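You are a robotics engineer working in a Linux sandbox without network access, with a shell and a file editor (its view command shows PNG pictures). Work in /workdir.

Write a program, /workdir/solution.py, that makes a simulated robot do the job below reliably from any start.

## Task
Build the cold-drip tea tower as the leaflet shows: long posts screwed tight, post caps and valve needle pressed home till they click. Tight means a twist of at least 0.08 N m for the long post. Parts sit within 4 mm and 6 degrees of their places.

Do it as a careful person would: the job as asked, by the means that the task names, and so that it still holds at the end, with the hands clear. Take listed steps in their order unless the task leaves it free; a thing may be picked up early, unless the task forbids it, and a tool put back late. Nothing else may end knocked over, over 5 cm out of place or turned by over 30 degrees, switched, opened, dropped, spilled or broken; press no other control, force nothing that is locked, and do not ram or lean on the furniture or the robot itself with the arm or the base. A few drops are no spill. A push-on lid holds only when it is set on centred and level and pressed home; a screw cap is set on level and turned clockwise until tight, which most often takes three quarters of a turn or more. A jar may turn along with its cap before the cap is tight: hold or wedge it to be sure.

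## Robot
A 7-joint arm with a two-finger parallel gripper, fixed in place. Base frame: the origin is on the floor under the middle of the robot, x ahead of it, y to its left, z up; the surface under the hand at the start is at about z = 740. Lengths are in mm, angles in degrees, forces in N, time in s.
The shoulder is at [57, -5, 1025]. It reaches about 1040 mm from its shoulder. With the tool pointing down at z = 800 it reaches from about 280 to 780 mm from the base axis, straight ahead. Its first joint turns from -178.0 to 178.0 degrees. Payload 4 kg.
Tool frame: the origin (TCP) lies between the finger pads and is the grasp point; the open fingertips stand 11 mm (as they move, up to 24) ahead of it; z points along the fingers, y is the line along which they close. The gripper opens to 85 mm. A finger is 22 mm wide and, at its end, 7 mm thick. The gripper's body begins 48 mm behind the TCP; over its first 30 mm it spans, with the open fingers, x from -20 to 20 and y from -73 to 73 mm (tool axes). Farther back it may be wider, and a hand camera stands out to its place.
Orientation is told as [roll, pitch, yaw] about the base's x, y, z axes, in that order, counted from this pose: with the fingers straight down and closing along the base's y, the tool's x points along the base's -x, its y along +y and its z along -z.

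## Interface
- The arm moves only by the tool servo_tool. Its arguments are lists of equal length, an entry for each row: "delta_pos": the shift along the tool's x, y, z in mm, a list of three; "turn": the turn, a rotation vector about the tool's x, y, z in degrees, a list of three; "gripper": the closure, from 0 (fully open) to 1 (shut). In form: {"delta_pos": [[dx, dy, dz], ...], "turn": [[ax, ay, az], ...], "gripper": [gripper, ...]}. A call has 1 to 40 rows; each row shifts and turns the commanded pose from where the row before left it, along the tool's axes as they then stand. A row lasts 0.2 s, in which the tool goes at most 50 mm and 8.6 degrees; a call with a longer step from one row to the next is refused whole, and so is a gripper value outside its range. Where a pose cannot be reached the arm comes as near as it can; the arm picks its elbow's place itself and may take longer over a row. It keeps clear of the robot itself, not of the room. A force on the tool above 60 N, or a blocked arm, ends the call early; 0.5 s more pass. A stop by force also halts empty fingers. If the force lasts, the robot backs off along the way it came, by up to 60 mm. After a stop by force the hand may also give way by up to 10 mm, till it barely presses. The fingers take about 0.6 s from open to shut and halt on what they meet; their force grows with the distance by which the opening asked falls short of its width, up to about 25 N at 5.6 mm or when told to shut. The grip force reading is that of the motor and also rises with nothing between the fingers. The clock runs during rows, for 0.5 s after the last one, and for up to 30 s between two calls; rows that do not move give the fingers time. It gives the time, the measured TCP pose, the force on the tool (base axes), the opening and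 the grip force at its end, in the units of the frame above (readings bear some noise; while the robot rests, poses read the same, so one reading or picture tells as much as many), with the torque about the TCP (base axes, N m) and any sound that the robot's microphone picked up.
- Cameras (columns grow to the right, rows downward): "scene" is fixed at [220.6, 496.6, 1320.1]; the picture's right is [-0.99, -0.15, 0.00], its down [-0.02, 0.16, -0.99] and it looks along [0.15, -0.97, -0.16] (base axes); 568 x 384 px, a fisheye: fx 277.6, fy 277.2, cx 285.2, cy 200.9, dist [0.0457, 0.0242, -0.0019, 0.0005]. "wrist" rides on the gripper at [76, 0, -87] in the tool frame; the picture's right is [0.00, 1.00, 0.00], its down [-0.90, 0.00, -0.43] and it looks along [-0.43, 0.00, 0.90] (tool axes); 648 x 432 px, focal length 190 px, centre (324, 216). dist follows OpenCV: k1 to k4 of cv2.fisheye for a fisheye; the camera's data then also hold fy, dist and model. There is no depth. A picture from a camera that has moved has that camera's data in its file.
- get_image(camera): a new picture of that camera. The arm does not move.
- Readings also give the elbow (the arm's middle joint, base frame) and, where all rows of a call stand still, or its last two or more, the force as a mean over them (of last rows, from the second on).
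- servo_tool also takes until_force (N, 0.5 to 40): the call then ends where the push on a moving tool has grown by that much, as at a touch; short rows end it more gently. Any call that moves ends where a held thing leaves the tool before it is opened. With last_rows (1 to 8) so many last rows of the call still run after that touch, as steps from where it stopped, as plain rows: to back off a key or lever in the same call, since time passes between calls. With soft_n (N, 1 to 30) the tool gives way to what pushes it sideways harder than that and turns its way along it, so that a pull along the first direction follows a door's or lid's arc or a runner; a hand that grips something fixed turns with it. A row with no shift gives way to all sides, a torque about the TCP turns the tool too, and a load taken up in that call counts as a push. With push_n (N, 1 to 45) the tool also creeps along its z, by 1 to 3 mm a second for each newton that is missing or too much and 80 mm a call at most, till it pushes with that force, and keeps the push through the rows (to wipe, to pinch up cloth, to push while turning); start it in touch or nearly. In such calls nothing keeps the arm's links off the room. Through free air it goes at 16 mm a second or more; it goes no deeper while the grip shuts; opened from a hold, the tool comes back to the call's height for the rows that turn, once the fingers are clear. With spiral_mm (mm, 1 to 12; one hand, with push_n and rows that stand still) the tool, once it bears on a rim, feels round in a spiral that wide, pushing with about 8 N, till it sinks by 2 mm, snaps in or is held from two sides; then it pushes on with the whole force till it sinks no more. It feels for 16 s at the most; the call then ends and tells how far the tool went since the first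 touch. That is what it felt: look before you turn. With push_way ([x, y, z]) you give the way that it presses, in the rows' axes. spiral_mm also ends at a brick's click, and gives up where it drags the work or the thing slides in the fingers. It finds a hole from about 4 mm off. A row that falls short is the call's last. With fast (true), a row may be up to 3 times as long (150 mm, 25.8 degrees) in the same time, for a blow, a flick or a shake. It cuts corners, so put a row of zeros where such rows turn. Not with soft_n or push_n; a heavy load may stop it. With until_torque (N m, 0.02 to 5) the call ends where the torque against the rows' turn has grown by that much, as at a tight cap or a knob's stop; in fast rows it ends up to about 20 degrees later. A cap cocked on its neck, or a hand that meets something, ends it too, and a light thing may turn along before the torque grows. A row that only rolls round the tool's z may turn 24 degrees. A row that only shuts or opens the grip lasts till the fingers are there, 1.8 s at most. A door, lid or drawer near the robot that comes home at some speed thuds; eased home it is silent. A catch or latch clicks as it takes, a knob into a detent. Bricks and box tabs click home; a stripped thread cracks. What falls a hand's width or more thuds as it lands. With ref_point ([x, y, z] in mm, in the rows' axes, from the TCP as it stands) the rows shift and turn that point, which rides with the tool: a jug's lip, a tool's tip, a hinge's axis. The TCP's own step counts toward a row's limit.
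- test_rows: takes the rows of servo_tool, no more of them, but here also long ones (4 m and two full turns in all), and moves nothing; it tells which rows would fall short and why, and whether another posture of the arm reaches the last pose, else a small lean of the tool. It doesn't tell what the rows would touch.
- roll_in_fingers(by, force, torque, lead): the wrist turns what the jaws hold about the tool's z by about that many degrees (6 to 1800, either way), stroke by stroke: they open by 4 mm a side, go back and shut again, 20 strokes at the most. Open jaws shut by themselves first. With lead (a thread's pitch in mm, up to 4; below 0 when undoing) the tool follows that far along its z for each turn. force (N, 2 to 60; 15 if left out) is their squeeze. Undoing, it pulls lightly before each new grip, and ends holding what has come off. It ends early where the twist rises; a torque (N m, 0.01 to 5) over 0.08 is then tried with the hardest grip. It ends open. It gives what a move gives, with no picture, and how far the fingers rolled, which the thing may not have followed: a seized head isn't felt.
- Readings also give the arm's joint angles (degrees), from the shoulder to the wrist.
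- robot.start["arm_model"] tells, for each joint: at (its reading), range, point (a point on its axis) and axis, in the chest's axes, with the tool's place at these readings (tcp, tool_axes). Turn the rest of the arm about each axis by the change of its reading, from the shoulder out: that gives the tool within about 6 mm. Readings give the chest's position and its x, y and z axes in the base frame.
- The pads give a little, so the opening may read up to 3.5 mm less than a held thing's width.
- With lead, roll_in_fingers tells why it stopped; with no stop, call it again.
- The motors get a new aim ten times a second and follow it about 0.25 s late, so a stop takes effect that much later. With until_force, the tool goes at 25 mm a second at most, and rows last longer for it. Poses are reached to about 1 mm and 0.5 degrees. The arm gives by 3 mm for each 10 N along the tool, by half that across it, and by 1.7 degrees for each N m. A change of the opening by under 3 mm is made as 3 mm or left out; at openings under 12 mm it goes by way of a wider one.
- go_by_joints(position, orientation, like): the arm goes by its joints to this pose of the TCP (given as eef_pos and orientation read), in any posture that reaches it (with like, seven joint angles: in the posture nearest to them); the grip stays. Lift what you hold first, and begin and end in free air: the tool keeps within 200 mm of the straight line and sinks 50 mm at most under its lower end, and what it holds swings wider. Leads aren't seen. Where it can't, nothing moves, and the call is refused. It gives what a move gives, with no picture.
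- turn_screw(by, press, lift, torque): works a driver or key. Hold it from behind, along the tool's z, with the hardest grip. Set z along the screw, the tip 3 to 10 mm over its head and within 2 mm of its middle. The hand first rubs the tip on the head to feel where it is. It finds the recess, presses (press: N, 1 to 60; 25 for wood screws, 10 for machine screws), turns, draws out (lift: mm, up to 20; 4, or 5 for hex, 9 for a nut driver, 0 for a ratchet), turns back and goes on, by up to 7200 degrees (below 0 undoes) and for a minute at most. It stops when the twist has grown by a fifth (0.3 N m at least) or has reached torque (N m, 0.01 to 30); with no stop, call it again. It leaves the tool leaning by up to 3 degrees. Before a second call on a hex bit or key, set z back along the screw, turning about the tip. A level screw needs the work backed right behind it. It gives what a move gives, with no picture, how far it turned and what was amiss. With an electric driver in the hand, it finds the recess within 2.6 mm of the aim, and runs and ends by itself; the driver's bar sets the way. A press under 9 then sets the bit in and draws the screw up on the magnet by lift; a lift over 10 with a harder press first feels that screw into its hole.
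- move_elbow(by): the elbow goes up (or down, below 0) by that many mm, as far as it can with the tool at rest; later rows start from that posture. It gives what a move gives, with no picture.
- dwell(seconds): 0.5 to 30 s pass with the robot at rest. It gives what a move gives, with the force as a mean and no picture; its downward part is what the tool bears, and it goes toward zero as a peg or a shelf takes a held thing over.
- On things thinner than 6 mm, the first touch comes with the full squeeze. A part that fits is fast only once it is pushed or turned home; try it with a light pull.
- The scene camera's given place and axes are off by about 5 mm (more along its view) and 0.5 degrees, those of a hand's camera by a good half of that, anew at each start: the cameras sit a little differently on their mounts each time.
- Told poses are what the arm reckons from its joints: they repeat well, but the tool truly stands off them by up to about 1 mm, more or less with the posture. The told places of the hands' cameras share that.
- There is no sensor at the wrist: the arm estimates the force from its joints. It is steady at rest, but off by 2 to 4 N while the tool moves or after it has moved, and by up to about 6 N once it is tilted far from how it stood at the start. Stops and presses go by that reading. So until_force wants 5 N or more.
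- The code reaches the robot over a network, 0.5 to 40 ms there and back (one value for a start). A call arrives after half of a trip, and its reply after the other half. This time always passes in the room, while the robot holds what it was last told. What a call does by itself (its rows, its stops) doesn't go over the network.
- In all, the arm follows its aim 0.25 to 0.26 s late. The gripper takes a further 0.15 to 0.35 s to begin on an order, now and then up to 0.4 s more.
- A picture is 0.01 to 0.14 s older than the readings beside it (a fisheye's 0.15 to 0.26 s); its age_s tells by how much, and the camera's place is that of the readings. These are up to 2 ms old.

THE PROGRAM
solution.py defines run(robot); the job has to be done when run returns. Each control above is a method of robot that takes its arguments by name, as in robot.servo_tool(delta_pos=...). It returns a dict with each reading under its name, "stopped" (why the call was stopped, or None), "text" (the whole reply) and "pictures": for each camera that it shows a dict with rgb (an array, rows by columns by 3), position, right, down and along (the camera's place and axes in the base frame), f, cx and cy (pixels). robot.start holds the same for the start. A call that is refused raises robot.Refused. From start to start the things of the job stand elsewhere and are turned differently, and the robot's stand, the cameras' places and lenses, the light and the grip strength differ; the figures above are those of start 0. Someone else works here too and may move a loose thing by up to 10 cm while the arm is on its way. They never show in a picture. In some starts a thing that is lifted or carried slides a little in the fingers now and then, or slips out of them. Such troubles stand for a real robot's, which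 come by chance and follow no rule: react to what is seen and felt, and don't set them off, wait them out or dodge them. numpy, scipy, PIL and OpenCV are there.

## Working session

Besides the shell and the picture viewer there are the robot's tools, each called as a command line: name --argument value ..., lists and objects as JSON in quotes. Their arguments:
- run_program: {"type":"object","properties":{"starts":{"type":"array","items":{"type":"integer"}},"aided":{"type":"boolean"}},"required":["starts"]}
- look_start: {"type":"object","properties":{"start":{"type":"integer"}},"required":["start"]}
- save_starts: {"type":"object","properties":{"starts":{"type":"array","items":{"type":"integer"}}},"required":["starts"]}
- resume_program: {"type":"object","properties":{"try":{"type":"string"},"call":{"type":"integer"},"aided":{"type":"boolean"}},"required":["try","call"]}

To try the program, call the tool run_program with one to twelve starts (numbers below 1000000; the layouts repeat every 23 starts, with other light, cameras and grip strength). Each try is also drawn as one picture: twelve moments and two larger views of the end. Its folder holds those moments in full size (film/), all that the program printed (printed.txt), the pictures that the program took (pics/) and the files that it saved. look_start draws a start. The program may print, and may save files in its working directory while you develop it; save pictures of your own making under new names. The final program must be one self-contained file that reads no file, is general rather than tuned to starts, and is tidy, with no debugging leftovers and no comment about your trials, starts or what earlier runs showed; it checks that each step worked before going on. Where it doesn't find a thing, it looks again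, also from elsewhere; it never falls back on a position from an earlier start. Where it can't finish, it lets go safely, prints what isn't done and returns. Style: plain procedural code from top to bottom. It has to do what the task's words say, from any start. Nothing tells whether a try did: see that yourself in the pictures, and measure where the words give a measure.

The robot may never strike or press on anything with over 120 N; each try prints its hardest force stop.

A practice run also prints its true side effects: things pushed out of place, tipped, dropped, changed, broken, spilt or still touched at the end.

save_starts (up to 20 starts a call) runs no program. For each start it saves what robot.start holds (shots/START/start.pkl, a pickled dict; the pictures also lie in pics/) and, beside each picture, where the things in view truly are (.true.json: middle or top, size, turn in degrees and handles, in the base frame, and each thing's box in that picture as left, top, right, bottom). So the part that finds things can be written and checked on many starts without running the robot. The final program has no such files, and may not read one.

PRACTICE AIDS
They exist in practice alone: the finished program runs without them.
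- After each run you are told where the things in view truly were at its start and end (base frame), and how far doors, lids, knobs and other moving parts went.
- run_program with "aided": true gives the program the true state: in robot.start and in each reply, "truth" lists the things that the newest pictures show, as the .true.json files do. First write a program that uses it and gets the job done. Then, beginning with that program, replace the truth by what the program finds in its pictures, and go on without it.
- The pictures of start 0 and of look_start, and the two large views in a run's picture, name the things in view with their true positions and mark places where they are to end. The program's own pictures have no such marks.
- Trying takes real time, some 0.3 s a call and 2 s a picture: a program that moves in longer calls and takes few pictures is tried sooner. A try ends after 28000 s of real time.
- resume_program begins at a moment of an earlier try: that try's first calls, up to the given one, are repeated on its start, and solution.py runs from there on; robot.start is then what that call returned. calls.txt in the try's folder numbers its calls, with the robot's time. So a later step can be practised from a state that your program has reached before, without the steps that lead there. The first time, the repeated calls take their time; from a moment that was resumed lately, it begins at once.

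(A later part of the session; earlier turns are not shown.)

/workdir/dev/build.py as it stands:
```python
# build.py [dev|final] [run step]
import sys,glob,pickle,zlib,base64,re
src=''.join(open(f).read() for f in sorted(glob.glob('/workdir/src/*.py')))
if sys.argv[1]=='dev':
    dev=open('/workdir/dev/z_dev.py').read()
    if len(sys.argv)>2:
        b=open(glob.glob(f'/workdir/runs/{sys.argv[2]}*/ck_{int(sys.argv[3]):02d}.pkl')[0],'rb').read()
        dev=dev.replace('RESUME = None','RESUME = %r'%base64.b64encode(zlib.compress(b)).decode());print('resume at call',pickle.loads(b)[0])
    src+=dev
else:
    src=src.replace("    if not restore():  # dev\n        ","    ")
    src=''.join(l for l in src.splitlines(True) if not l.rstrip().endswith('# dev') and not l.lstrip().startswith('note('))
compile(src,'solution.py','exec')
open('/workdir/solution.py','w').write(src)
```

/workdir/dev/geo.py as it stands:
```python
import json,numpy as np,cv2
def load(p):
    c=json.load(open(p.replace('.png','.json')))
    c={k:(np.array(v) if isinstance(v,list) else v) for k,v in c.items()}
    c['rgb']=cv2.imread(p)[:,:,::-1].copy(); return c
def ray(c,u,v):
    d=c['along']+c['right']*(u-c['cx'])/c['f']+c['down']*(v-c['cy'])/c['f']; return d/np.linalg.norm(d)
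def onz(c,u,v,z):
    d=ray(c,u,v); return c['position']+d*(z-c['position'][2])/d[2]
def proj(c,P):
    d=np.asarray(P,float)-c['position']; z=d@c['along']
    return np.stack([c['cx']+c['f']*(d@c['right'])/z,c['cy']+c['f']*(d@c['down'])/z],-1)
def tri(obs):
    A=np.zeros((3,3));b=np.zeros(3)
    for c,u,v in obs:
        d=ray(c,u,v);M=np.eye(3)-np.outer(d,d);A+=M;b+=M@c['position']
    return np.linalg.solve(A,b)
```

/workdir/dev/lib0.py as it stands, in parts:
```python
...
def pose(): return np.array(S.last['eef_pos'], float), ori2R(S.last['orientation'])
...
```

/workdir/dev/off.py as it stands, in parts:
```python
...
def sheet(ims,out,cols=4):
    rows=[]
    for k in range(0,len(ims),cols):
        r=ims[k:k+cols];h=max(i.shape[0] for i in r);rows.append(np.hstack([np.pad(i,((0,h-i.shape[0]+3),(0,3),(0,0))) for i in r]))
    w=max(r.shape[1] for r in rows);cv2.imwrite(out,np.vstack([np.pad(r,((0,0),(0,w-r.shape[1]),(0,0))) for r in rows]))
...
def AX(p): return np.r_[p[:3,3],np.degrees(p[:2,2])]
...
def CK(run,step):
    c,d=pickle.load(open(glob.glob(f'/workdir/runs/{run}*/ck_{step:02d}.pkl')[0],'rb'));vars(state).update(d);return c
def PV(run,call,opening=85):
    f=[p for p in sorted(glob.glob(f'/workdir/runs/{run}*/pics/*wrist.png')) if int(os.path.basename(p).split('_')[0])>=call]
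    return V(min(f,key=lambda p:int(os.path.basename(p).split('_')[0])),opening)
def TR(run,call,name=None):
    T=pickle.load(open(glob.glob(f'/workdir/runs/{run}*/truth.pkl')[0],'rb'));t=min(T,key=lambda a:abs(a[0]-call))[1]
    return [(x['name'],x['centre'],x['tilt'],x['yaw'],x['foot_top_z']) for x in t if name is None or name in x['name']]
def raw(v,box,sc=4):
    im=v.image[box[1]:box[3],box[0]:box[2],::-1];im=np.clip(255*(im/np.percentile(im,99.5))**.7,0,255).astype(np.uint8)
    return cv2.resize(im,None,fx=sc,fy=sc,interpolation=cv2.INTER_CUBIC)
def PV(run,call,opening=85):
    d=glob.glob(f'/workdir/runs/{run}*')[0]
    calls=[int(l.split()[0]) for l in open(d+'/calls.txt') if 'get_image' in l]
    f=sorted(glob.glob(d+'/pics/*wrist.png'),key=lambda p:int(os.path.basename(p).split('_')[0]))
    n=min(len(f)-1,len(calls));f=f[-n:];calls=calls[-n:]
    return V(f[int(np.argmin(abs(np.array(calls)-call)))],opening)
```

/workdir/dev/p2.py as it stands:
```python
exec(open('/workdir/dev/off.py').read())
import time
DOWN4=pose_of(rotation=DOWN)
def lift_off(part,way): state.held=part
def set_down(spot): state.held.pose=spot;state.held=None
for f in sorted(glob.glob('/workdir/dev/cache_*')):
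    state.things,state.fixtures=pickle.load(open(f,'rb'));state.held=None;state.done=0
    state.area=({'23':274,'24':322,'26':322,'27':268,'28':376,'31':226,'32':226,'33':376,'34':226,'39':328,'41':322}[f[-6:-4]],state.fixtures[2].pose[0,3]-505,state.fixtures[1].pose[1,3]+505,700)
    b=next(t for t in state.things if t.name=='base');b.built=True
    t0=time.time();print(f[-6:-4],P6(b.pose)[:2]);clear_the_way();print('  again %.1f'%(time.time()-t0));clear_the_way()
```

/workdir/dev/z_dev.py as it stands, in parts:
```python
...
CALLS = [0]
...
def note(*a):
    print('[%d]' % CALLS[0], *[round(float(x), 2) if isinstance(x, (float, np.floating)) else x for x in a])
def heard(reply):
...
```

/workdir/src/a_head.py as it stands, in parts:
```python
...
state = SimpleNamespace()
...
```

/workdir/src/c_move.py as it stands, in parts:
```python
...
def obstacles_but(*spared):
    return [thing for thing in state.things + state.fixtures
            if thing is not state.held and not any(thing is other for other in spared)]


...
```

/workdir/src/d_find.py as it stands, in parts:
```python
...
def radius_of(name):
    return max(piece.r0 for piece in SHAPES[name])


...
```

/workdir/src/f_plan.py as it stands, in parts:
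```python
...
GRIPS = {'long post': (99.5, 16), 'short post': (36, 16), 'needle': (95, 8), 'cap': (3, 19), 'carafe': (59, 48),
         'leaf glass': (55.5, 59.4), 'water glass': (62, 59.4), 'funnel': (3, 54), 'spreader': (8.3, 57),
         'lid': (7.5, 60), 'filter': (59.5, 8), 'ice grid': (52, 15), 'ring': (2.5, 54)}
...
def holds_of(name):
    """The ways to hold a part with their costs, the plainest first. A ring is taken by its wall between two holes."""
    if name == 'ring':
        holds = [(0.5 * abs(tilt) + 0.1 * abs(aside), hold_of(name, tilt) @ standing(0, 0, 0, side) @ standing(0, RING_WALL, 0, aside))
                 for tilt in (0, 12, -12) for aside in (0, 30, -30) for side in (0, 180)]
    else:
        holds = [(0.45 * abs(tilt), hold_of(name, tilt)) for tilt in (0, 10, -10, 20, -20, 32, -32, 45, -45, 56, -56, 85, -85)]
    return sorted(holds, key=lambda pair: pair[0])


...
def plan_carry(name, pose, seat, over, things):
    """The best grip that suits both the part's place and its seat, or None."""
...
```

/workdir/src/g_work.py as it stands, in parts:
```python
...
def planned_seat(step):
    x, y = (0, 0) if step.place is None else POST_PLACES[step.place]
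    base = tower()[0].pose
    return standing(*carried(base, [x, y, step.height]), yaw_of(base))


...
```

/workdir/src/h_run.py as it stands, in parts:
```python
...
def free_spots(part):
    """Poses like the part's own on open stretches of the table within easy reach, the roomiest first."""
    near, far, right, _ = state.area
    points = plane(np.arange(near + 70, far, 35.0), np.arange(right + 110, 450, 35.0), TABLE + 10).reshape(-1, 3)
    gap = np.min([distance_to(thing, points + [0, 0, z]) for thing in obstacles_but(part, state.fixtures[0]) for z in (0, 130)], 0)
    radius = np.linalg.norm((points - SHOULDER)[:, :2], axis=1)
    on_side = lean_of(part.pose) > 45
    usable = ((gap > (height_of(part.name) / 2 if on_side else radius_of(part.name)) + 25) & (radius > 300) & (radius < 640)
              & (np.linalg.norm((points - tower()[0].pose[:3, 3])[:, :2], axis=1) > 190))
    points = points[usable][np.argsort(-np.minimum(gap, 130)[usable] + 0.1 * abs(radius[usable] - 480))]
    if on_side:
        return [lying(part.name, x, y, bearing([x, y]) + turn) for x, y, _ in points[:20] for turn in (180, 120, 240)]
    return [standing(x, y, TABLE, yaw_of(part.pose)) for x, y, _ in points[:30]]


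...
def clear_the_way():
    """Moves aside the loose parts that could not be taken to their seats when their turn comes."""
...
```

```bash
cd /workdir && cat > dev/q.py <<'E'
exec(open('/workdir/dev/p2.py').read().split('for f in sorted(glob.glob(\'/workdir/dev/cache')[0])
_pa=put_aside
def put_aside(part,step,later):
    sp=free_spots(part);w=plan_carry(part.name, part.pose, planned_seat(step), step.over, later)
    print('  want',part.name,AX(part.pose),w and w.room,len(sp))
    for s in sp[:2]:
        o=plan_carry(part.name,s,planned_seat(step),step.over,later);w=plan_carry(part.name,part.pose,s,20,obstacles_but(part))
        print('    ',AX(s),o and o.room,w and w.room)
for n in ('24','28','32','41'):
    f=f'/workdir/dev/cache_014_start{n}.pkl'
    state.things,state.fixtures=pickle.load(open(f,'rb'));state.held=None;state.done=0
    state.area=(300,state.fixtures[2].pose[0,3]-505,state.fixtures[1].pose[1,3]+505,700)
    b=next(t for t in state.things if t.name=='base');b.built=True
    print(n);clear_the_way()
E
python dev/q.py
```

```text
24
  want leaf glass [ 776.21 -176.16  740.      0.     -0.  ] None 15
     [ 370. -400.  740.    0.    0.] None 19.944293616867952
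     [ 370. -470.  740.    0.    0.] None 19.96013225098258
  want water glass [ 651.74 -431.22  769.7     0.96  -57.29] None 27
     [ 398.79 -437.15  769.7   -35.1    45.29] 6.870414473055705 None
     [ 352.22 -443.51  769.7    21.67   53.04] 17.971860079681832 None
28
  want carafe [ 841.99 -138.6   740.     -0.      0.  ] None 17
     [ 370. -524.  740.    0.    0.] 11.254550046163645 19.984714676109395
     [ 370. -489.  740.    0.    0.] 11.254550046163645 19.940407748417716
  want leaf glass [ 563.5  -182.81  740.      0.     -0.  ] None 30
     [ 370. -524.  740.    0.   -0.] None 19.98478278388847
     [ 370. -489.  740.    0.   -0.] None 19.94068689153603
32
  want leaf glass [ 523.45 -316.25  763.61    0.02  -56.95] None 51
     [ 399.8  -225.8   763.61  -47.43   31.52] None 16.76209067330559
     [ 367.75 -241.71  763.61    3.58   56.84] None 17.103816720294233
41
  want leaf glass [ 710.5  -357.75  763.61   56.31    8.52] None 51
     [392.65 406.7  763.61 -36.06 -44.08] None None
     [405.31 373.23 763.61 -56.2    9.18] None None
```

```bash
cd /workdir && grep -n "note=" dev/off.py; sed -i "s/'leaf glass': (55.5, 59.4)/'leaf glass': (56.5, 59.4)/; s/56, -56, 85, -85)/56, -56, 85, -85, 105, -105, 125, -125)/" src/f_plan.py; python dev/p2.py
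```

```text
6:note=lambda *a:print(*a)
23 [524.3  -44.33]
  again 1.0
24 [563.12  29.86]
ASIDE water glass [ 651.74 -431.22  769.7     0.96  -57.29] [ 419.12 -508.39  769.7   -33.06   46.8 ]
  again 1.6
26 [580.64 -84.61]
  again 0.9
27 [487.8   10.43]
  again 0.9
28 [600.8  -22.19]
  again 1.3
31 [464.12  80.71]
ASIDE leaf glass [ 469.89 -223.13  763.61  -51.56  -24.19] [ 277.87 -446.85  763.61   28.85   49.1 ]
  again 1.7
32 [463.55  80.71]
ASIDE leaf glass [ 523.45 -316.25  763.61    0.02  -56.95] [ 279.08 -412.53  763.61   26.93   50.18]
  again 1.7
33 [613.78  31.12]
  again 1.3
34 [433.33  69.38]
  again 1.0
39 [539.52 -21.8 ]
  again 0.9
41 [518.5  -73.05]
ASIDE leaf glass [ 710.5  -357.75  763.61   56.31    8.52] [415.58 405.92 763.61 -37.53 -42.84]
  again 1.6
```

```bash
cd /workdir && python - <<'E'
exec(open('dev/sub.py').read()) if 0 else None
open('dev/sub.py','w').write('''def sub(p,*pairs):
    p='/workdir/src/'+p if '/' not in p else p
    s=open(p).read()
    for a,b in pairs:
        assert a in s,(p,a)
        s=s.replace(a,b)
    open(p,'w').write(s)
def cut(p,a,b,new):
    p='/workdir/src/'+p;s=open(p).read();i=s.index(a);j=s.index(b,i+1) if b else len(s)
    open(p,'w').write(s[:i]+new+s[j:])
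''')
exec(open('dev/sub.py').read())
sub('h_run.py',("np.arange(near + 70, far, 35.0), np.arange(right + 110, 450, 35.0)","np.arange(near + 60, far, 25.0), np.arange(right + 100, 450, 25.0)"),
("radius_of(part.name)) + 25) & (radius > 300) & (radius < 640)","radius_of(part.name)) + 18) & (radius > 300) & (radius < 680)"))
E
python dev/p2.py | grep -A1 -E '^(28|33)'; python dev/build.py dev
```

```text
28 [600.8  -22.19]
ASIDE carafe [ 841.99 -138.6   740.     -0.      0.  ] [ 436. -534.  740.    0.    0.]
--
33 [613.78  31.12]
ASIDE carafe [863.51 -91.14 740.    -0.    -0.  ] [436. -55. 740.   0.  -0.]
```

run_program --starts '[23,27]' --aided true

```text
start 23: the program ran to its end; ended at 620 s after 269 calls; force stops 0; side effects: dt carafe is still touched; picture: runs/017_start23/film.png
truly, at the start (base frame, mm): tower base middle [523.0, -44.0, 757.0], turned -90.0 degrees; short post middle [465.0, 362.0, 791.0], turned 74.0 degrees; short post middle [513.0, 348.0, 791.0], turned 74.0 degrees; short post middle [561.0, 334.0, 791.0], turned 74.0 degrees; shelf ring middle [401.0, 168.0, 747.0], turned 111.0 degrees; shelf ring middle [627.0, 207.0, 747.0], turned 174.0 degrees; glass carafe middle [765.0, -150.0, 779.0], turned -96.0 degrees; carafe funnel middle [670.0, 52.0, 748.0], turned 20.0 degrees; short leaf glass middle [588.0, -519.0, 776.0], turned -136.0 degrees; tall water glass middle [801.0, -289.0, 787.0], turned 45.0 degrees; stemmed leaf filter middle [442.0, -524.0, 777.0], turned 58.0 degrees; drip spreader middle [464.0, -360.0, 748.0], turned 108.0 degrees; ice grid middle [532.0, -191.0, 773.0], turned 80.0 degrees; wooden lid middle [430.0, -258.0, 748.0], turned -175.0 degrees; long post middle [478.0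, 408.0, 827.0], turned 74.0 degrees; post cap middle [672.0, -132.0, 750.0], turned 172.0 degrees
truly, at the end (base frame, mm): tower base middle [523.0, -44.0, 757.0], turned -90.0 degrees; short post middle [465.0, 362.0, 791.0], turned 74.0 degrees; short post middle [513.0, 348.0, 791.0], turned 74.0 degrees; short post middle [561.0, 334.0, 791.0], turned 74.0 degrees; shelf ring middle [401.0, 168.0, 747.0], turned 111.0 degrees; shelf ring middle [627.0, 207.0, 747.0], turned 174.0 degrees; glass carafe middle [524.0, -47.0, 824.0], turned -41.0 degrees; carafe funnel middle [670.0, 52.0, 748.0], turned 20.0 degrees; short leaf glass middle [588.0, -519.0, 776.0], turned -136.0 degrees; tall water glass middle [801.0, -289.0, 787.0], turned 45.0 degrees; stemmed leaf filter middle [442.0, -524.0, 777.0], turned 58.0 degrees; drip spreader middle [464.0, -360.0, 748.0], turned 108.0 degrees; ice grid middle [532.0, -191.0, 773.0], turned 80.0 degrees; wooden lid middle [430.0, -258.0, 748.0], turned -175.0 degrees; long post middle [490.0, 13.0, 845.0], turned 70.0 degrees; post cap middle [672.0, -132.0, 750.0], turned 172.0 degrees
 0.74 -1.23] [-1.5, -0.8, 0.8] [0.14, -0.09, 0.16]
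[228]   held [-0.03  0.01 -0.02 -0.01 -0.09 -0.  ] 0.57 free [ 1.67 -0.21 -1.59  0.21  1.97  0.  ] 0.52
[228]   tower [ 0.06  0.07  0.09  0.   -0.01  0.01] 0.88
[229]     at 11 [ 0.37  0.63 -0.11 -0.05  0.08  0.03]
[230]     at 7 [-0.26 -0.41  0.4  -0.    0.16  0.04]
[231]     short 6.29 [ 0.29 -1.06] [-0.6, -2.4, -0.6] [0.04, 0.13, 0.14]
[234]   held [-0.02 -0.01  0.07 -0.    0.01 -0.  ] 0.58 free [ 1.74 -0.19 -1.59  0.16  2.13  0.  ] 0.49
[234]   tower [-0.02  0.01 -0.11 -0.    0.   -0.01] 0.86
[235]     at 11 [-0.84  1.19  0.35  0.22  0.16  0.37]
[236]     at 7 [ 0.7   0.17 -0.26  0.13  0.2   0.37]
[237]     short 6.33 [ 0.62 -0.43] [-1.2, 1.4, 0.7] [-0.4, -0.05, 0.1]
[240]   held [-0.02 -0.01  0.    0.03 -0.07  0.  ] 0.56 free [ 1.67 -0.09 -1.55  0.07  1.86  0.  ] 0.5
[240]   tower [-0.06  0.06  0.01  0.01  0.   -0.02] 0.87
[241]     at 11 [ 0.39  0.53 -0.28 -0.01  0.3   0.19]
[242]     at 7 [ 0.3  -0.47  0.22 -0.01  0.3   0.19]
[243]     short 6.32 [ 0.51 -1.06] [0.3, -1.8, 0.3] [0.22, 0.3, 0.25]
[246]   held [ 0.06  0.03  0.   -0.05  0.14 -0.  ] 0.58 free [ 1.62 -0.06 -1.51  0.04  1.98  0.  ] 0.48
[246]   tower [-0.14 -0.16 -0.01 -0.   -0.01  0.01] 0.9
[247]     at 11 [-0.34  1.24 -0.16  0.23  0.24  0.09]
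[248]     at 7 [-0.34 -0.06 -0.16  0.23  0.24  0.09]
[249]     short 6.43 [-0.22 -0.95] [-0.4, 0.8, -0.4] [-0.08, 0.05, 0.21]
[252]   held [-0.02 -0.03 -0.02  0.02  0.02  0.  ] 0.58 free [-0.01 -0.04 -0.03  0.04  0.02  0.  ] 0.57
[252]   tower [ 0.21 -0.01  0.01  0.01  0.01  0.01] 0.89
[253]     at 11 [-0.09  1.72 -1.05  0.17  0.3  -0.01]
[254]     at 7 [ 0.01 -0.58 -0.16  0.17  0.3  -0.01]
[255]     short 6.44 [ 0.03 -1.37] [1.8, -1.6, 0.3] [0.03, 0.32, 0.37]
[258]   held [-0.05  0.02  0.05  0.05 -0.05  0.  ] 0.58 free [ 1.99 -0.31 -1.89  0.48  2.52  0.  ] 0.52
[258]   tower [-0.23  0.03  0.02 -0.01 -0.01  0.  ] 0.85
[259]     at 11 [ 0.56  1.89  0.37  0.14  0.36 -0.01]
[260]     at 7 [-0.94 -0.41  0.07  0.14  0.36 -0.01]
[261]     short 6.57 [-0.8  -0.94] [-0.3, -3.3, 0.8] [0.41, 0.15, 0.22]
[264]   held [ 0.03  0.01 -0.04 -0.07 -0.02 -0.  ] 0.57 free [ 1.48  0.05 -1.34 -0.03  1.78 -0.  ] 0.52
[264]   tower [ 0.15  0.2   0.15  0.01 -0.   -0.  ] 0.89
[265]     at 11 [-0.97  0.02 -0.23  0.09  0.31  0.38]
[266]     at 7 [ 0.56  0.57 -0.04  0.05  0.22  0.37]
[267]     short 6.26 [ 0.78 -0.42] [0.1, -1.4, 2.4] [0.27, 0.27, 0.1]
trouble: the carafe does not go into its seat
END done 3 cpu 31 time 620.1

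start 27: the program ran to its end; ended at 1207 s after 610 calls; force stops 0; side effects: dt grid is still touched; picture: runs/017_start27/film.png
truly, at the start (base frame, mm): tower base middle [488.0, 11.0, 757.0], turned 103.0 degrees; short post middle [497.0, 390.0, 791.0], turned 97.0 degrees; short post middle [547.0, 396.0, 791.0], turned 97.0 degrees; short post middle [597.0, 402.0, 791.0], turned 97.0 degrees; shelf ring middle [399.0, 242.0, 747.0], turned 110.0 degrees; shelf ring middle [601.0, 242.0, 747.0], turned 161.0 degrees; glass carafe middle [554.0, -180.0, 779.0], turned 95.0 degrees; carafe funnel middle [790.0, -275.0, 748.0], turned -2.0 degrees; short leaf glass middle [529.0, -297.0, 767.0], turned -114.0 degrees; tall water glass middle [558.0, -448.0, 787.0], turned -8.0 degrees; stemmed leaf filter middle [323.0, -375.0, 777.0], turned -108.0 degrees; drip spreader middle [447.0, -296.0, 748.0], turned -107.0 degrees; ice grid middle [464.0, -157.0, 773.0], turned -96.0 degrees; wooden lid middle [367.0, -174.0, 748.0], turned 125.0 degrees; long post middle [492.0, 438.0, 827.0], turned 97.0 degrees; post cap middle [317.0, 70.0, 750.0], turned -14.0 degrees
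truly, at the end (base frame, mm): tower base middle [488.0, 11.0, 757.0], turned 103.0 degrees; short post middle [507.0, 75.0, 959.0], turned 84.0 degrees; short post middle [423.0, -4.0, 959.0], turned 65.0 degrees; shelf ring middle [488.0, 11.0, 906.0], turned 103.0 degrees; shelf ring middle [487.0, 11.0, 987.0], turned 103.0 degrees; glass carafe middle [489.0, 11.0, 803.0], turned 127.0 degrees; carafe funnel middle [489.0, 10.0, 843.0], turned 34.0 degrees; short leaf glass middle [489.0, 10.0, 894.0], turned -130.0 degrees; tall water glass middle [485.0, 11.0, 1003.0], turned 35.0 degrees; drip spreader middle [489.0, 10.0, 932.0], turned -72.0 degrees; ice grid middle [486.0, 11.0, 1123.0], turned -78.0 degrees; wooden lid middle [367.0, -174.0, 748.0], turned 125.0 degrees; long post middle [507.0, 74.0, 845.0], turned 89.0 degrees; post cap middle [507.0, 75.0, 1005.0], turned -51.0 degrees; post cap middle [533.0, -37.0, 1005.0], turned 95.0 degrees; long post middle [424.0, -4.0, 845.0], turned 94.0 degrees
[2.1, -1.0, 3.3] [0.28, -0.14, -0.04]
[562]   held [ 0.02  0.07  0.03 -0.02  0.07  0.  ] 0.79 free [-0.08  0.07  0.13 -0.02  0.17  0.  ] 0.79
[562]   tower [ 0.28 -0.15  0.04  0.01  0.    0.06] 0.7
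[563]     at 83 [-0.4   0.18  0.77 -0.2  -0.25 -0.47]
[564]     at 79 [-0.39 -0.79 -1.33 -0.1  -0.25 -0.47]
[566]     short 52.69 [ 1.53 -0.54] [1.7, -1.2, 2.3] [0.07, -0.03, -0.07]
[569]   held [-0.03  0.02  0.04 -0.02  0.04  0.  ] 0.78 free [-0.14  0.02  0.14 -0.02  0.14  0.  ] 0.78
[569]   tower [-0.05  0.04  0.01 -0.04 -0.03  0.03] 0.69
[570]     at 83 [-0.3  -0.16 -0.18 -0.11 -0.19 -0.01]
[571]     at 79 [ 0.4  -0.06 -0.07 -0.11 -0.19 -0.01]
[573]     short 52.03 [1.53 0.03] [0.8, -0.3, 1.1] [0.17, 0.01, 0.11]
[576]   held [-0.05 -0.01  0.06 -0.01  0.05 -0.  ] 0.77 free [-0.21 -0.01  0.23 -0.02  0.17 -0.  ] 0.77
[576]   tower [ 0.16  0.14  0.17 -0.01 -0.    0.06] 0.71
[577]     at 83 [-0.46  1.35  0.09 -0.13 -0.24 -0.07]
[578]     at 79 [-0.07 -0.45  0.69 -0.13 -0.24 -0.07]
[580]     short 52.22 [ 2.38 -0.2 ] [0.3, -0.7, 2.7] [0.12, -0.29, -0.02]
[583]   held [-0.04  0.01  0.03 -0.01  0.04  0.  ] 0.76 free [-0.16  0.01  0.15 -0.    0.14  0.  ] 0.76
[583]   tower [-0.15 -0.02 -0.04 -0.02  0.02 -0.03] 0.71
[584]     at 83 [-0.57  1.25 -0.11 -0.03 -0.09 -0.04]
[585]     at 79 [ 0.12 -0.15 -0.31 -0.03 -0.09 -0.04]
[587]     short 51.72 [2.34 0.22] [0.2, -1.7, 1.5] [0.33, -0.21, -0.04]
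[590]   held [ 0.02  0.    0.   -0.    0.06  0.  ] 0.79 free [-0.02  0.    0.01 -0.    0.11  0.  ] 0.78
[590]   tower [-0.16  0.18 -0.07  0.   -0.01 -0.04] 0.7
[591]     at 83 [ 0.51  0.75  0.48  0.06 -0.46 -0.5 ]
[592]     at 79 [-0.73 -0.34  0.46  0.06 -0.36 -0.5 ]
[594]     short 53.38 [ 0.54 -0.15] [-0.1, -1.1, 1.0] [0.29, -0.13, 0.16]
[597]   held [ 0.02  0.02 -0.01 -0.    0.06  0.  ] 0.8 free [ 0.01  0.02 -0.04 -0.01  0.08  0.  ] 0.8
[597]   tower [ 0.28 -0.14 -0.16  0.02 -0.03  0.04] 0.68
[598]     at 83 [-0.28 -0.31  0.95  0.05 -0.52 -0.53]
[599]     at 79 [ 0.06  0.09  0.16  0.05 -0.62 -0.53]
[601]     short 52.16 [0.97 0.42] [0.9, 0.0, 2.5] [0.15, 0.04, 0.04]
[604]   held [-0.05  0.01  0.03 -0.01  0.02  0.  ] 0.79 free [-0.17  0.03  0.18 -0.01  0.03  0.  ] 0.81
[604]   tower [-0.37  0.07  0.32  0.01 -0.   -0.01] 0.73
[605]     at 83 [-0.31  0.77  0.7   0.04 -0.64 -0.52]
[606]     at 79 [-0.34 -0.12 -0.61  0.04 -0.54 -0.52]
[608]     short 53.81 [0.92 0.06] [0.2, -0.8, 0.1] [0.42, -0.02, 0.13]
trouble: the ice grid does not go into its seat
END done 18 cpu 43 time 1207.4
```

```bash
cd /workdir; python - <<'E'
exec(open('dev/sub.py').read())
sub('dev/z_dev.py',("    print('[%d]' % CALLS[0], *[round(float(x), 2) if isinstance(x, (float, np.floating)) else x for x in a])","    with open('log.txt', 'a') as f: _print('[%d]' % CALLS[0], *[round(float(x), 2) if isinstance(x, (float, np.floating)) else x for x in a], file=f)\n_print = print\ndef print(*a):\n    note('PRINT', *a); _print(*a)"))
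E
grep -A16 'STEP 3 ' runs/017_start23/printed.txt | cut -c1-170;  echo; sed -n '/STEP 3 /,/STEP 18/p' runs/017_start27/printed.txt | grep -v -E ' at [0-9]|hover|in hand|width|tower' | cut -c1-170
```

```text
[111] STEP 3 carafe
[111]   way [ 764.   -151.59  740.     -0.      0.  ] merit 4.97 open 66 tilt 10.0 terms [-12.19 718.93 822.25  22.19   3.78  -9.26]
[114]   hover [1.07 1.58 0.  ] 1.0
[117]   close [ 0.36 -0.    0.  ] 0.6 off [ 0.08 -0.34  0.19  0.17  0.26  0.15]
[118]   width 46.4
[118]   in hand [-0.12  0.    0.62  0.    0.3   0.  ]
[122]   held [ 0.36  0.02 -0.31  0.21  0.27  0.  ] 0.58 free [ 1.77  0.13 -1.62  0.02  2.1   0.  ] 0.51
[122]   tower [ 0.   -0.14 -0.51  0.11  0.03 -0.07] 0.88
[123]     at 11 [-0.89  1.39 -0.61  0.48  0.04  0.14]
[124]     at 7 [0.01 0.18 0.98 0.48 0.04 0.14]
[125]     short 6.67 [ 0.23 -1.17] [2.0, -2.2, 1.0] [0.29, 0.31, 0.36]
[128]   held [ 0.05 -0.02 -0.11  0.16  0.05  0.  ] 0.6 free [ 0.08 -0.01 -0.14  0.21  0.07  0.  ] 0.6
[128]   tower [-0.08  0.14 -0.2  -0.01  0.01 -0.01] 0.89
[129]     at 11 [-0.42  1.09 -0.42  0.17  0.21  0.05]
[130]     at 7 [-0.02 -0.18  0.49  0.61  0.14  0.08]
[131]     short 6.88 [ 0.01 -1.61] [1.0, -1.8, -0.9] [0.23, 0.27, 0.21]
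[134]   held [ 0.04  0.02 -0.03  0.05  0.07  0.  ] 0.58 free [ 1.44 -0.05 -1.33  0.07  1.82  0.  ] 0.48

[114] STEP 3 carafe
[114]   way [ 553.37 -180.89  740.      0.      0.  ] merit 11.45 open 66 tilt 0.0 terms [-20.14 525.49 820.67   0.14  -0.     0.  ]
[120]   close [-0.35  0.06  0.  ] 0.53 off [-0.17 -0.2   0.48 -0.03  0.11  0.18]
[125]   held [ 0.26 -0.03 -0.48  0.01 -0.07  0.  ] 0.5 free [ 0.41 -0.05 -0.64  0.03 -0.02 -0.  ] 0.51
[129]     short -0.09 [ 0.77 -0.45] [-0.6, -0.7, 1.9] [0.22, 0.06, 0.01]
[133]   seated [ 0.56  0.01  0.63  0.11 -0.23 -0.  ] 0.57 tight [ 0.1  -0.15] 0.56 off seat [ 0.82 -0.83]
[133] STEP 4 funnel
[133]   way [ 788.41 -277.8   740.     -0.     -0.  ] merit -0.59 open 72 tilt 20.0 terms [-20.88 777.26 766.05   0.88   0.31 -20.  ]
[139]   close [ 0.83 -0.34  0.  ] 0.67 off [ 0.42 -0.48 -1.   -0.07 -0.    0.22]
[145]   held [-1.63 -0.03  0.85  0.01  0.44  0.  ] 0.49 free [-4.43 -0.05  4.27 -0.02 -3.66 -0.  ] 0.76
[147]   held [ 0.1   0.09 -0.04 -0.01  0.   -0.  ] 0.72 free [ 0.43  0.   -0.59 -0.01  0.88 -0.  ] 0.71
[151]     short 1.16 [0.65 0.12] [-0.3, -0.3, 2.5] [0.4, 0.28, 0.16]
[155]   seated [-0.52 -0.35 -0.97 -1.13  0.32  0.  ] 0.97 tight [-0.34 -0.19] 0.92 off seat [ 0.02 -0.24]
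[155] STEP 5 ring
[155]   way [398.47 239.41 740.    -0.    -0.  ] merit 19.01 open 72 tilt 0.0 terms [ 29.74 379.39 763.03 -39.76  -0.    -0.  ]
[161]   close [0.5  0.04 0.  ] 0.59 off [ 0.79  0.43 -0.61 -0.25 -0.06  0.21]
[167]   held [0.19 0.9  0.78 0.42 0.34 0.5 ] 0.41 free [ 0.08  1.31  2.08 -0.4  -0.05  0.16] 0.94
[172]     short 0.53 [0.51 0.61] [-0.8, 0.4, 0.7] [-0.03, -0.15, -0.04]
[176]   seated [ 0.12 -0.44  0.26 -0.04  0.12  0.14] 0.87 tight [ 0.09 -0.35] 0.87 off seat [ 0.71 -0.38]
[176] STEP 6 leaf glass
[176]   way [ 561.89 -311.97  763.61  -53.79   18.72] merit -0.7 open 77.4 tilt 20.0 terms [-33.76 515.38 774.12  14.57  16.03 -61.65]
[182]   close [ 0.01  0.57 -0.  ] 0.46 off [ 0.8  -0.17 -0.18  0.78  0.05 -0.12]
[188]   held [-0.97  0.06  1.33  0.14 -0.26 -0.  ] 0.55 free [-1.54  0.08  2.24  0.12 -0.39 -0.  ] 0.56
[193]     short 0.31 [-0.46 -0.65] [-2.2, 0.7, 2.4] [-0.06, -0.26, 0.01]
[197]   seated [ 0.4  -0.17 -0.65  0.13  0.17 -0.  ] 0.64 tight [ 1.07 -0.17] 0.63 off seat [ 0.36 -0.75]
[197] STEP 7 filter
[197]   way [ 321.66 -378.5   740.      0.     -0.  ] merit 19.95 open 26 tilt 0.0 terms [-55.34 460.14 824.     0.34  -0.     0.  ]
[203]   close [-0.24  0.34  0.  ] 0.92 off [-1.16  0.75 -0.07 -0.03 -0.28 -0.08]
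[209]   held [-0.03 -0.01 -0.33 -0.05 -0.15  0.  ] 0.67 free [ 11.84   0.18   1.3    0.24 -10.9    0.  ] 0.66
[214]     short -1.58 [ 0.01 -0.21] [-2.4, -0.9, 4.8] [0.39, -0.14, 0.14]
[218]   seated [ 0.26 -0.31  0.38 -0.13 -0.73  0.  ] 0.89 tight [ 0.28 -0.28] 0.86 off seat [ 0.12 -0.4 ]
[218] STEP 8 spreader
[218]   way [ 446.45 -298.86  740.     -0.      0.  ] merit 19.94 open 75 tilt 0.0 terms [-37.72 488.54 768.18  -2.28  -0.    -0.  ]
[224]   close [ 0.77 -0.67  0.  ] 0.72 off [ 0.72  1.01  1.03 -0.   -0.06 -0.04]
[230]   held [-0.41 -0.04 -0.   -0.   -0.17 -0.  ] 0.79 free [-0.63 -0.02  0.32  0.   -0.62 -0.  ] 0.77
[234]     short -0.75 [-0.33  0.11] [-1.0, -0.1, 0.9] [0.17, -0.03, 0.09]
[238]   seated [-0.44 -0.55 -1.42 -0.21  0.55  0.  ] 0.88 tight [ 0.23 -0.44] 0.87 off seat [-0.32 -0.31]
[238] STEP 9 short post
[238]   way [497.22 387.38 746.     0.    -0.  ] merit 16.26 open 34 tilt 0.0 terms [ 41.54 584.14 806.5  -26.54   0.     0.  ]
[244]   close [-0.46 -0.13  0.  ] 0.92 off [-0.01 -0.33  0.05 -0.29  0.03  0.49]
[249]   held [-0.04 -0.05 -0.42  0.    0.17 -0.  ] 0.82 free [ 0.3  -0.07 -0.82  0.01  0.01 -0.  ] 0.81
[254]     short -0.61 [0.12 0.08] [-2.1, -0.6, 5.5] [0.16, -0.09, 0.06]
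[258]   seated [ 0.27 -0.26  0.34  0.09  0.37 -0.  ] 0.88 tight [ 0.24 -0.28] 0.86 off seat [0.07 0.02]
[258] STEP 10 short post
[258]   way [546.96 393.06 746.     0.    -0.  ] merit 19.78 open 34 tilt 0.0 terms [ 38.91 625.8  806.5   -8.91   0.     0.  ]
[264]   close [-0.27 -0.33  0.  ] 0.87 off [-0.47 -0.41 -0.29  0.1  -0.15  0.14]
[269]   held [ 0.14 -0.01 -0.12 -0.02 -0.01  0.  ] 0.76 free [ 0.62 -0.03 -0.72 -0.05 -0.34 -0.  ] 0.75
[274]     short -0.31 [-0.13  0.19] [-0.7, 0.0, 1.1] [0.06, 0.05, 0.05]
[278]   seated [-0.19 -0.16 -0.35 -0.06  0.09  0.  ] 0.8 tight [ 0.02 -0.14] 0.8 off seat [ 0.31 -0.24]
[278] STEP 11 short post
[278]   way [596.58 398.62 746.     0.    -0.  ] merit 19.94 open 34 tilt 0.0 terms [ 36.61 668.45 806.5   -1.61   0.     0.  ]
[284]   close [ 0.13 -0.21  0.  ] 0.94 off [-0.33 -1.01 -0.28 -0.02 -0.06 -0.01]
[290]   held [ 0.1  -0.03 -0.3  -0.03  0.2   0.  ] 0.72 free [-0.04 -0.02  1.65 -0.03 -0.72 -0.  ] 0.61
[295]     short -0.34 [0.24 0.54] [-2.4, 1.0, 0.8] [0.07, -0.12, 0.06]
[299]   seated [-0.97  0.22 -0.95  0.36  0.87 -0.  ] 0.83 tight [0.06 0.02] 0.78 off seat [0.55 0.25]
[299] STEP 12 ring
[299]   way [600.34 238.97 740.     0.     0.  ] merit 19.45 open 72 tilt 0.0 terms [ 19.18 608.31 763.03  21.97  -0.     0.  ]
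[305]   close [0.42 0.39 0.  ] 0.65 off [ 0.92  0.42 -1.41  0.13  0.02 -0.08]
[311]   held [-0.04  1.24 -0.83 -0.13 -0.19 -0.01] 0.93 free [-0.06  1.27 -0.92 -0.17 -0.18  0.01] 0.93
[316]     short 0.25 [-0.04 -0.04] [0.6, 0.1, 0.6] [0.09, -0.09, 0.03]
[320]   seated [ 0.4   0.06  1.03 -0.04  0.03  0.53] 0.96 tight [0.42 0.26] 0.73 off seat [0.45 0.05]
[320] STEP 13 cap
[320]   way [316.96  69.   740.     0.    -0.  ] merit 12.04 open 37 tilt 0.0 terms [ 15.03 266.06 767.5   29.97   0.     0.  ]
[326]   close [ 0.32  0.19 -0.  ] 0.84 off [ 0.3   0.43 -0.48 -0.08 -0.28 -0.1 ]
[331]   held [-0.2   0.05 -0.05  0.   -0.02  0.  ] 0.7 free [-0.11  0.1  -0.29  0.   -1.65  0.  ] 0.71
[335]     short 0.18 [1.09 0.51] [-2.7, -1.0, 0.4] [0.14, -0.27, 0.07]
[336]     SOUND heard: snap
[336]   pressed [509.1, 74.4, 1021.1] [-5.5, -2.6, 24.2] False
[340]   seated [-0.94 -0.26  0.35  0.53 -0.2   0.  ] 0.92 tight [-0.85 -0.11] 0.8 off seat [0.67 0.15]
[340] STEP 14 cap
[340]   way [ 400.09 -444.53  740.      0.      0.  ] merit 19.94 open 37 tilt 0.0 terms [-52.58 559.7  767.5   -2.42  -0.    -0.  ]
[346]   close [-0.07 -0.26  0.  ] 0.78 off [ 0.62  1.03 -0.3  -0.11 -0.    0.19]
[352]   held [-0.22  0.11 -0.13  0.   -0.    0.  ] 0.5 free [11.36  0.63 -8.48  0.02 -2.07  0.  ] 0.38
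[356]     short 1.12 [0.6  0.14] [-1.3, -0.6, 2.2] [0.17, 0.06, 0.04]
[357]     SOUND heard: snap
[357]   pressed [424.1, -4.1, 1020.9] [-4.2, -0.8, 26.8] False
[361]   seated [-0.9  -0.1   0.33 -0.26  0.17 -0.  ] 0.86 tight [-0.12 -0.05] 0.76 off seat [ 1.85 -0.54]
[361] STEP 15 cap
[361]   way [326.31  17.68 740.     0.    -0.  ] merit 11.53 open 37 tilt 0.0 terms [  3.8 266.9 767.5  56.2   0.    0. ]
[367]   close [-0.12  0.06 -0.  ] 0.87 off [-0.3  -0.31 -0.61 -0.18 -0.01 -0.2 ]
[372]   held [ 0.1   0.06  0.16  0.01 -0.02 -0.  ] 0.72 free [3.23 0.1  1.56 0.   1.57 0.  ] 0.3
[378]     short 0.26 [-0.2   0.44] [-1.1, -2.0, 2.0] [0.5, 0.11, 0.06]
[379]     SOUND heard: snap
[379]   pressed [534.1, -37.7, 1021.3] [-3.1, -1.9, 24.5] False
[383]   seated [-0.59 -0.03 -1.41 -0.46 -0.05 -0.  ] 0.88 tight [ 0.32 -0.02] 0.81 off seat [1.01 0.39]
[383] STEP 16 water glass
[383]   way [ 557.18 -450.95  740.      0.     -0.  ] merit 19.94 open 77.4 tilt 0.0 terms [-42.21 671.23 821.33   2.21   0.     0.  ]
[389]   close [ 0.15 -0.23  0.  ] 0.55 off [ 0.33  0.32 -0.15  0.04 -0.09  0.33]
[394]   held [ 0.03 -0.1  -0.38  0.   -0.03 -0.  ] 0.48 free [ 0.11 -0.11 -0.46  0.01  0.01 -0.  ] 0.49
[399]     short 1.56 [ 0.54 -0.34] [-1.5, 0.7, 1.0] [0.14, 0.09, 0.07]
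[403]   seated [ 0.18 -0.57  1.19 -0.06  0.19  0.  ] 0.64 tight [-0.18 -0.66] 0.65 off seat [ 0.01 -0.77]
[403] STEP 17 needle
[403]   way [448.16 380.61 746.    -0.    -0.  ] merit 19.96 open 26 tilt 0.0 terms [ 44.44 543.63 865.5    0.56   0.    -0.  ]
[409]   close [ 0.02 -0.04 -0.  ] 0.91 off [-0.59 -0.24  0.97  0.05  0.05  0.14]
[415]   held [ 0.13 -0.1   0.16 -0.02  0.03 -0.  ] 0.63 free [ 2.8  -0.13 23.96 -0.4  -8.05 -0.  ] 0.86
[417]   held [ 0.14 -0.03  0.16 -0.03  0.03 -0.  ] 0.81 free [-2.34  0.18  6.03  0.    0.2   0.  ] 0.76
[422]     short -4.81 [1.08 0.65] [-0.6, -0.2, 1.3] [0.08, -0.11, 0.11]
[423]   pressed [478.6, 9.0, 1089.5] [-4.0, -0.4, 15.2] False
[427]   seated [ 1.36  0.1  -0.22 -0.46 -1.72 -0.  ] 0.76 tight [0.06 0.05] 0.67 off seat [1.67 0.76]
[427] STEP 18 ice grid
```

```bash
cd /workdir && cat > dev/q.py <<'E'
exec(open('/workdir/dev/off.py').read())
ims=[]
CK('017_start27',17)
for c in (409,415,417,427):
    v=PV('017_start27',c,8);ims.append(raw(v,(270,130,380,432),2.6))
CK('017_start23',3)
v=PV('017_start23',122,46);ims.append(raw(v,(220,130,430,360),3.4))
print(TR('017_start23',122,'carafe'),TR('017_start23',264,'carafe'),v.tool)
for c in (409,415,417,427):print(TR('017_start27',c,'needle'),TR('017_start27',c,'water'))
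sheet(ims,'v/a.png',6)
E
python dev/q.py
```

```text
[('glass carafe', [523.0, -46.0, 824.0], 0, -51.0, [785.0, 864.0]), ('carafe funnel', [670.0, 52.0, 748.0], 0, 20.0, [740.0, 757.0])] [('glass carafe', [524.0, -45.0, 824.0], 0, -41.0, [785.0, 863.0]), ('carafe funnel', [670.0, 52.0, 748.0], 0, 20.0, [740.0, 757.0])] [[  0.57   0.82   0.1  523.22]
 [  0.81  -0.58   0.14 -47.27]
 [  0.17  -0.    -0.99 867.92]
 [  0.     0.     0.     1.  ]]
[] [('tall water glass', [489.0, 11.0, 1003.0], 0, 34.0, [956.0, 1050.0])]
[] [('tall water glass', [489.0, 11.0, 1003.0], 0, 34.0, [956.0, 1050.0])]
[] [('tall water glass', [489.0, 11.0, 1003.0], 0, 34.0, [956.0, 1050.0])]
[] [('tall water glass', [489.0, 11.0, 1003.0], 0, 34.0, [956.0, 1050.0])]
```

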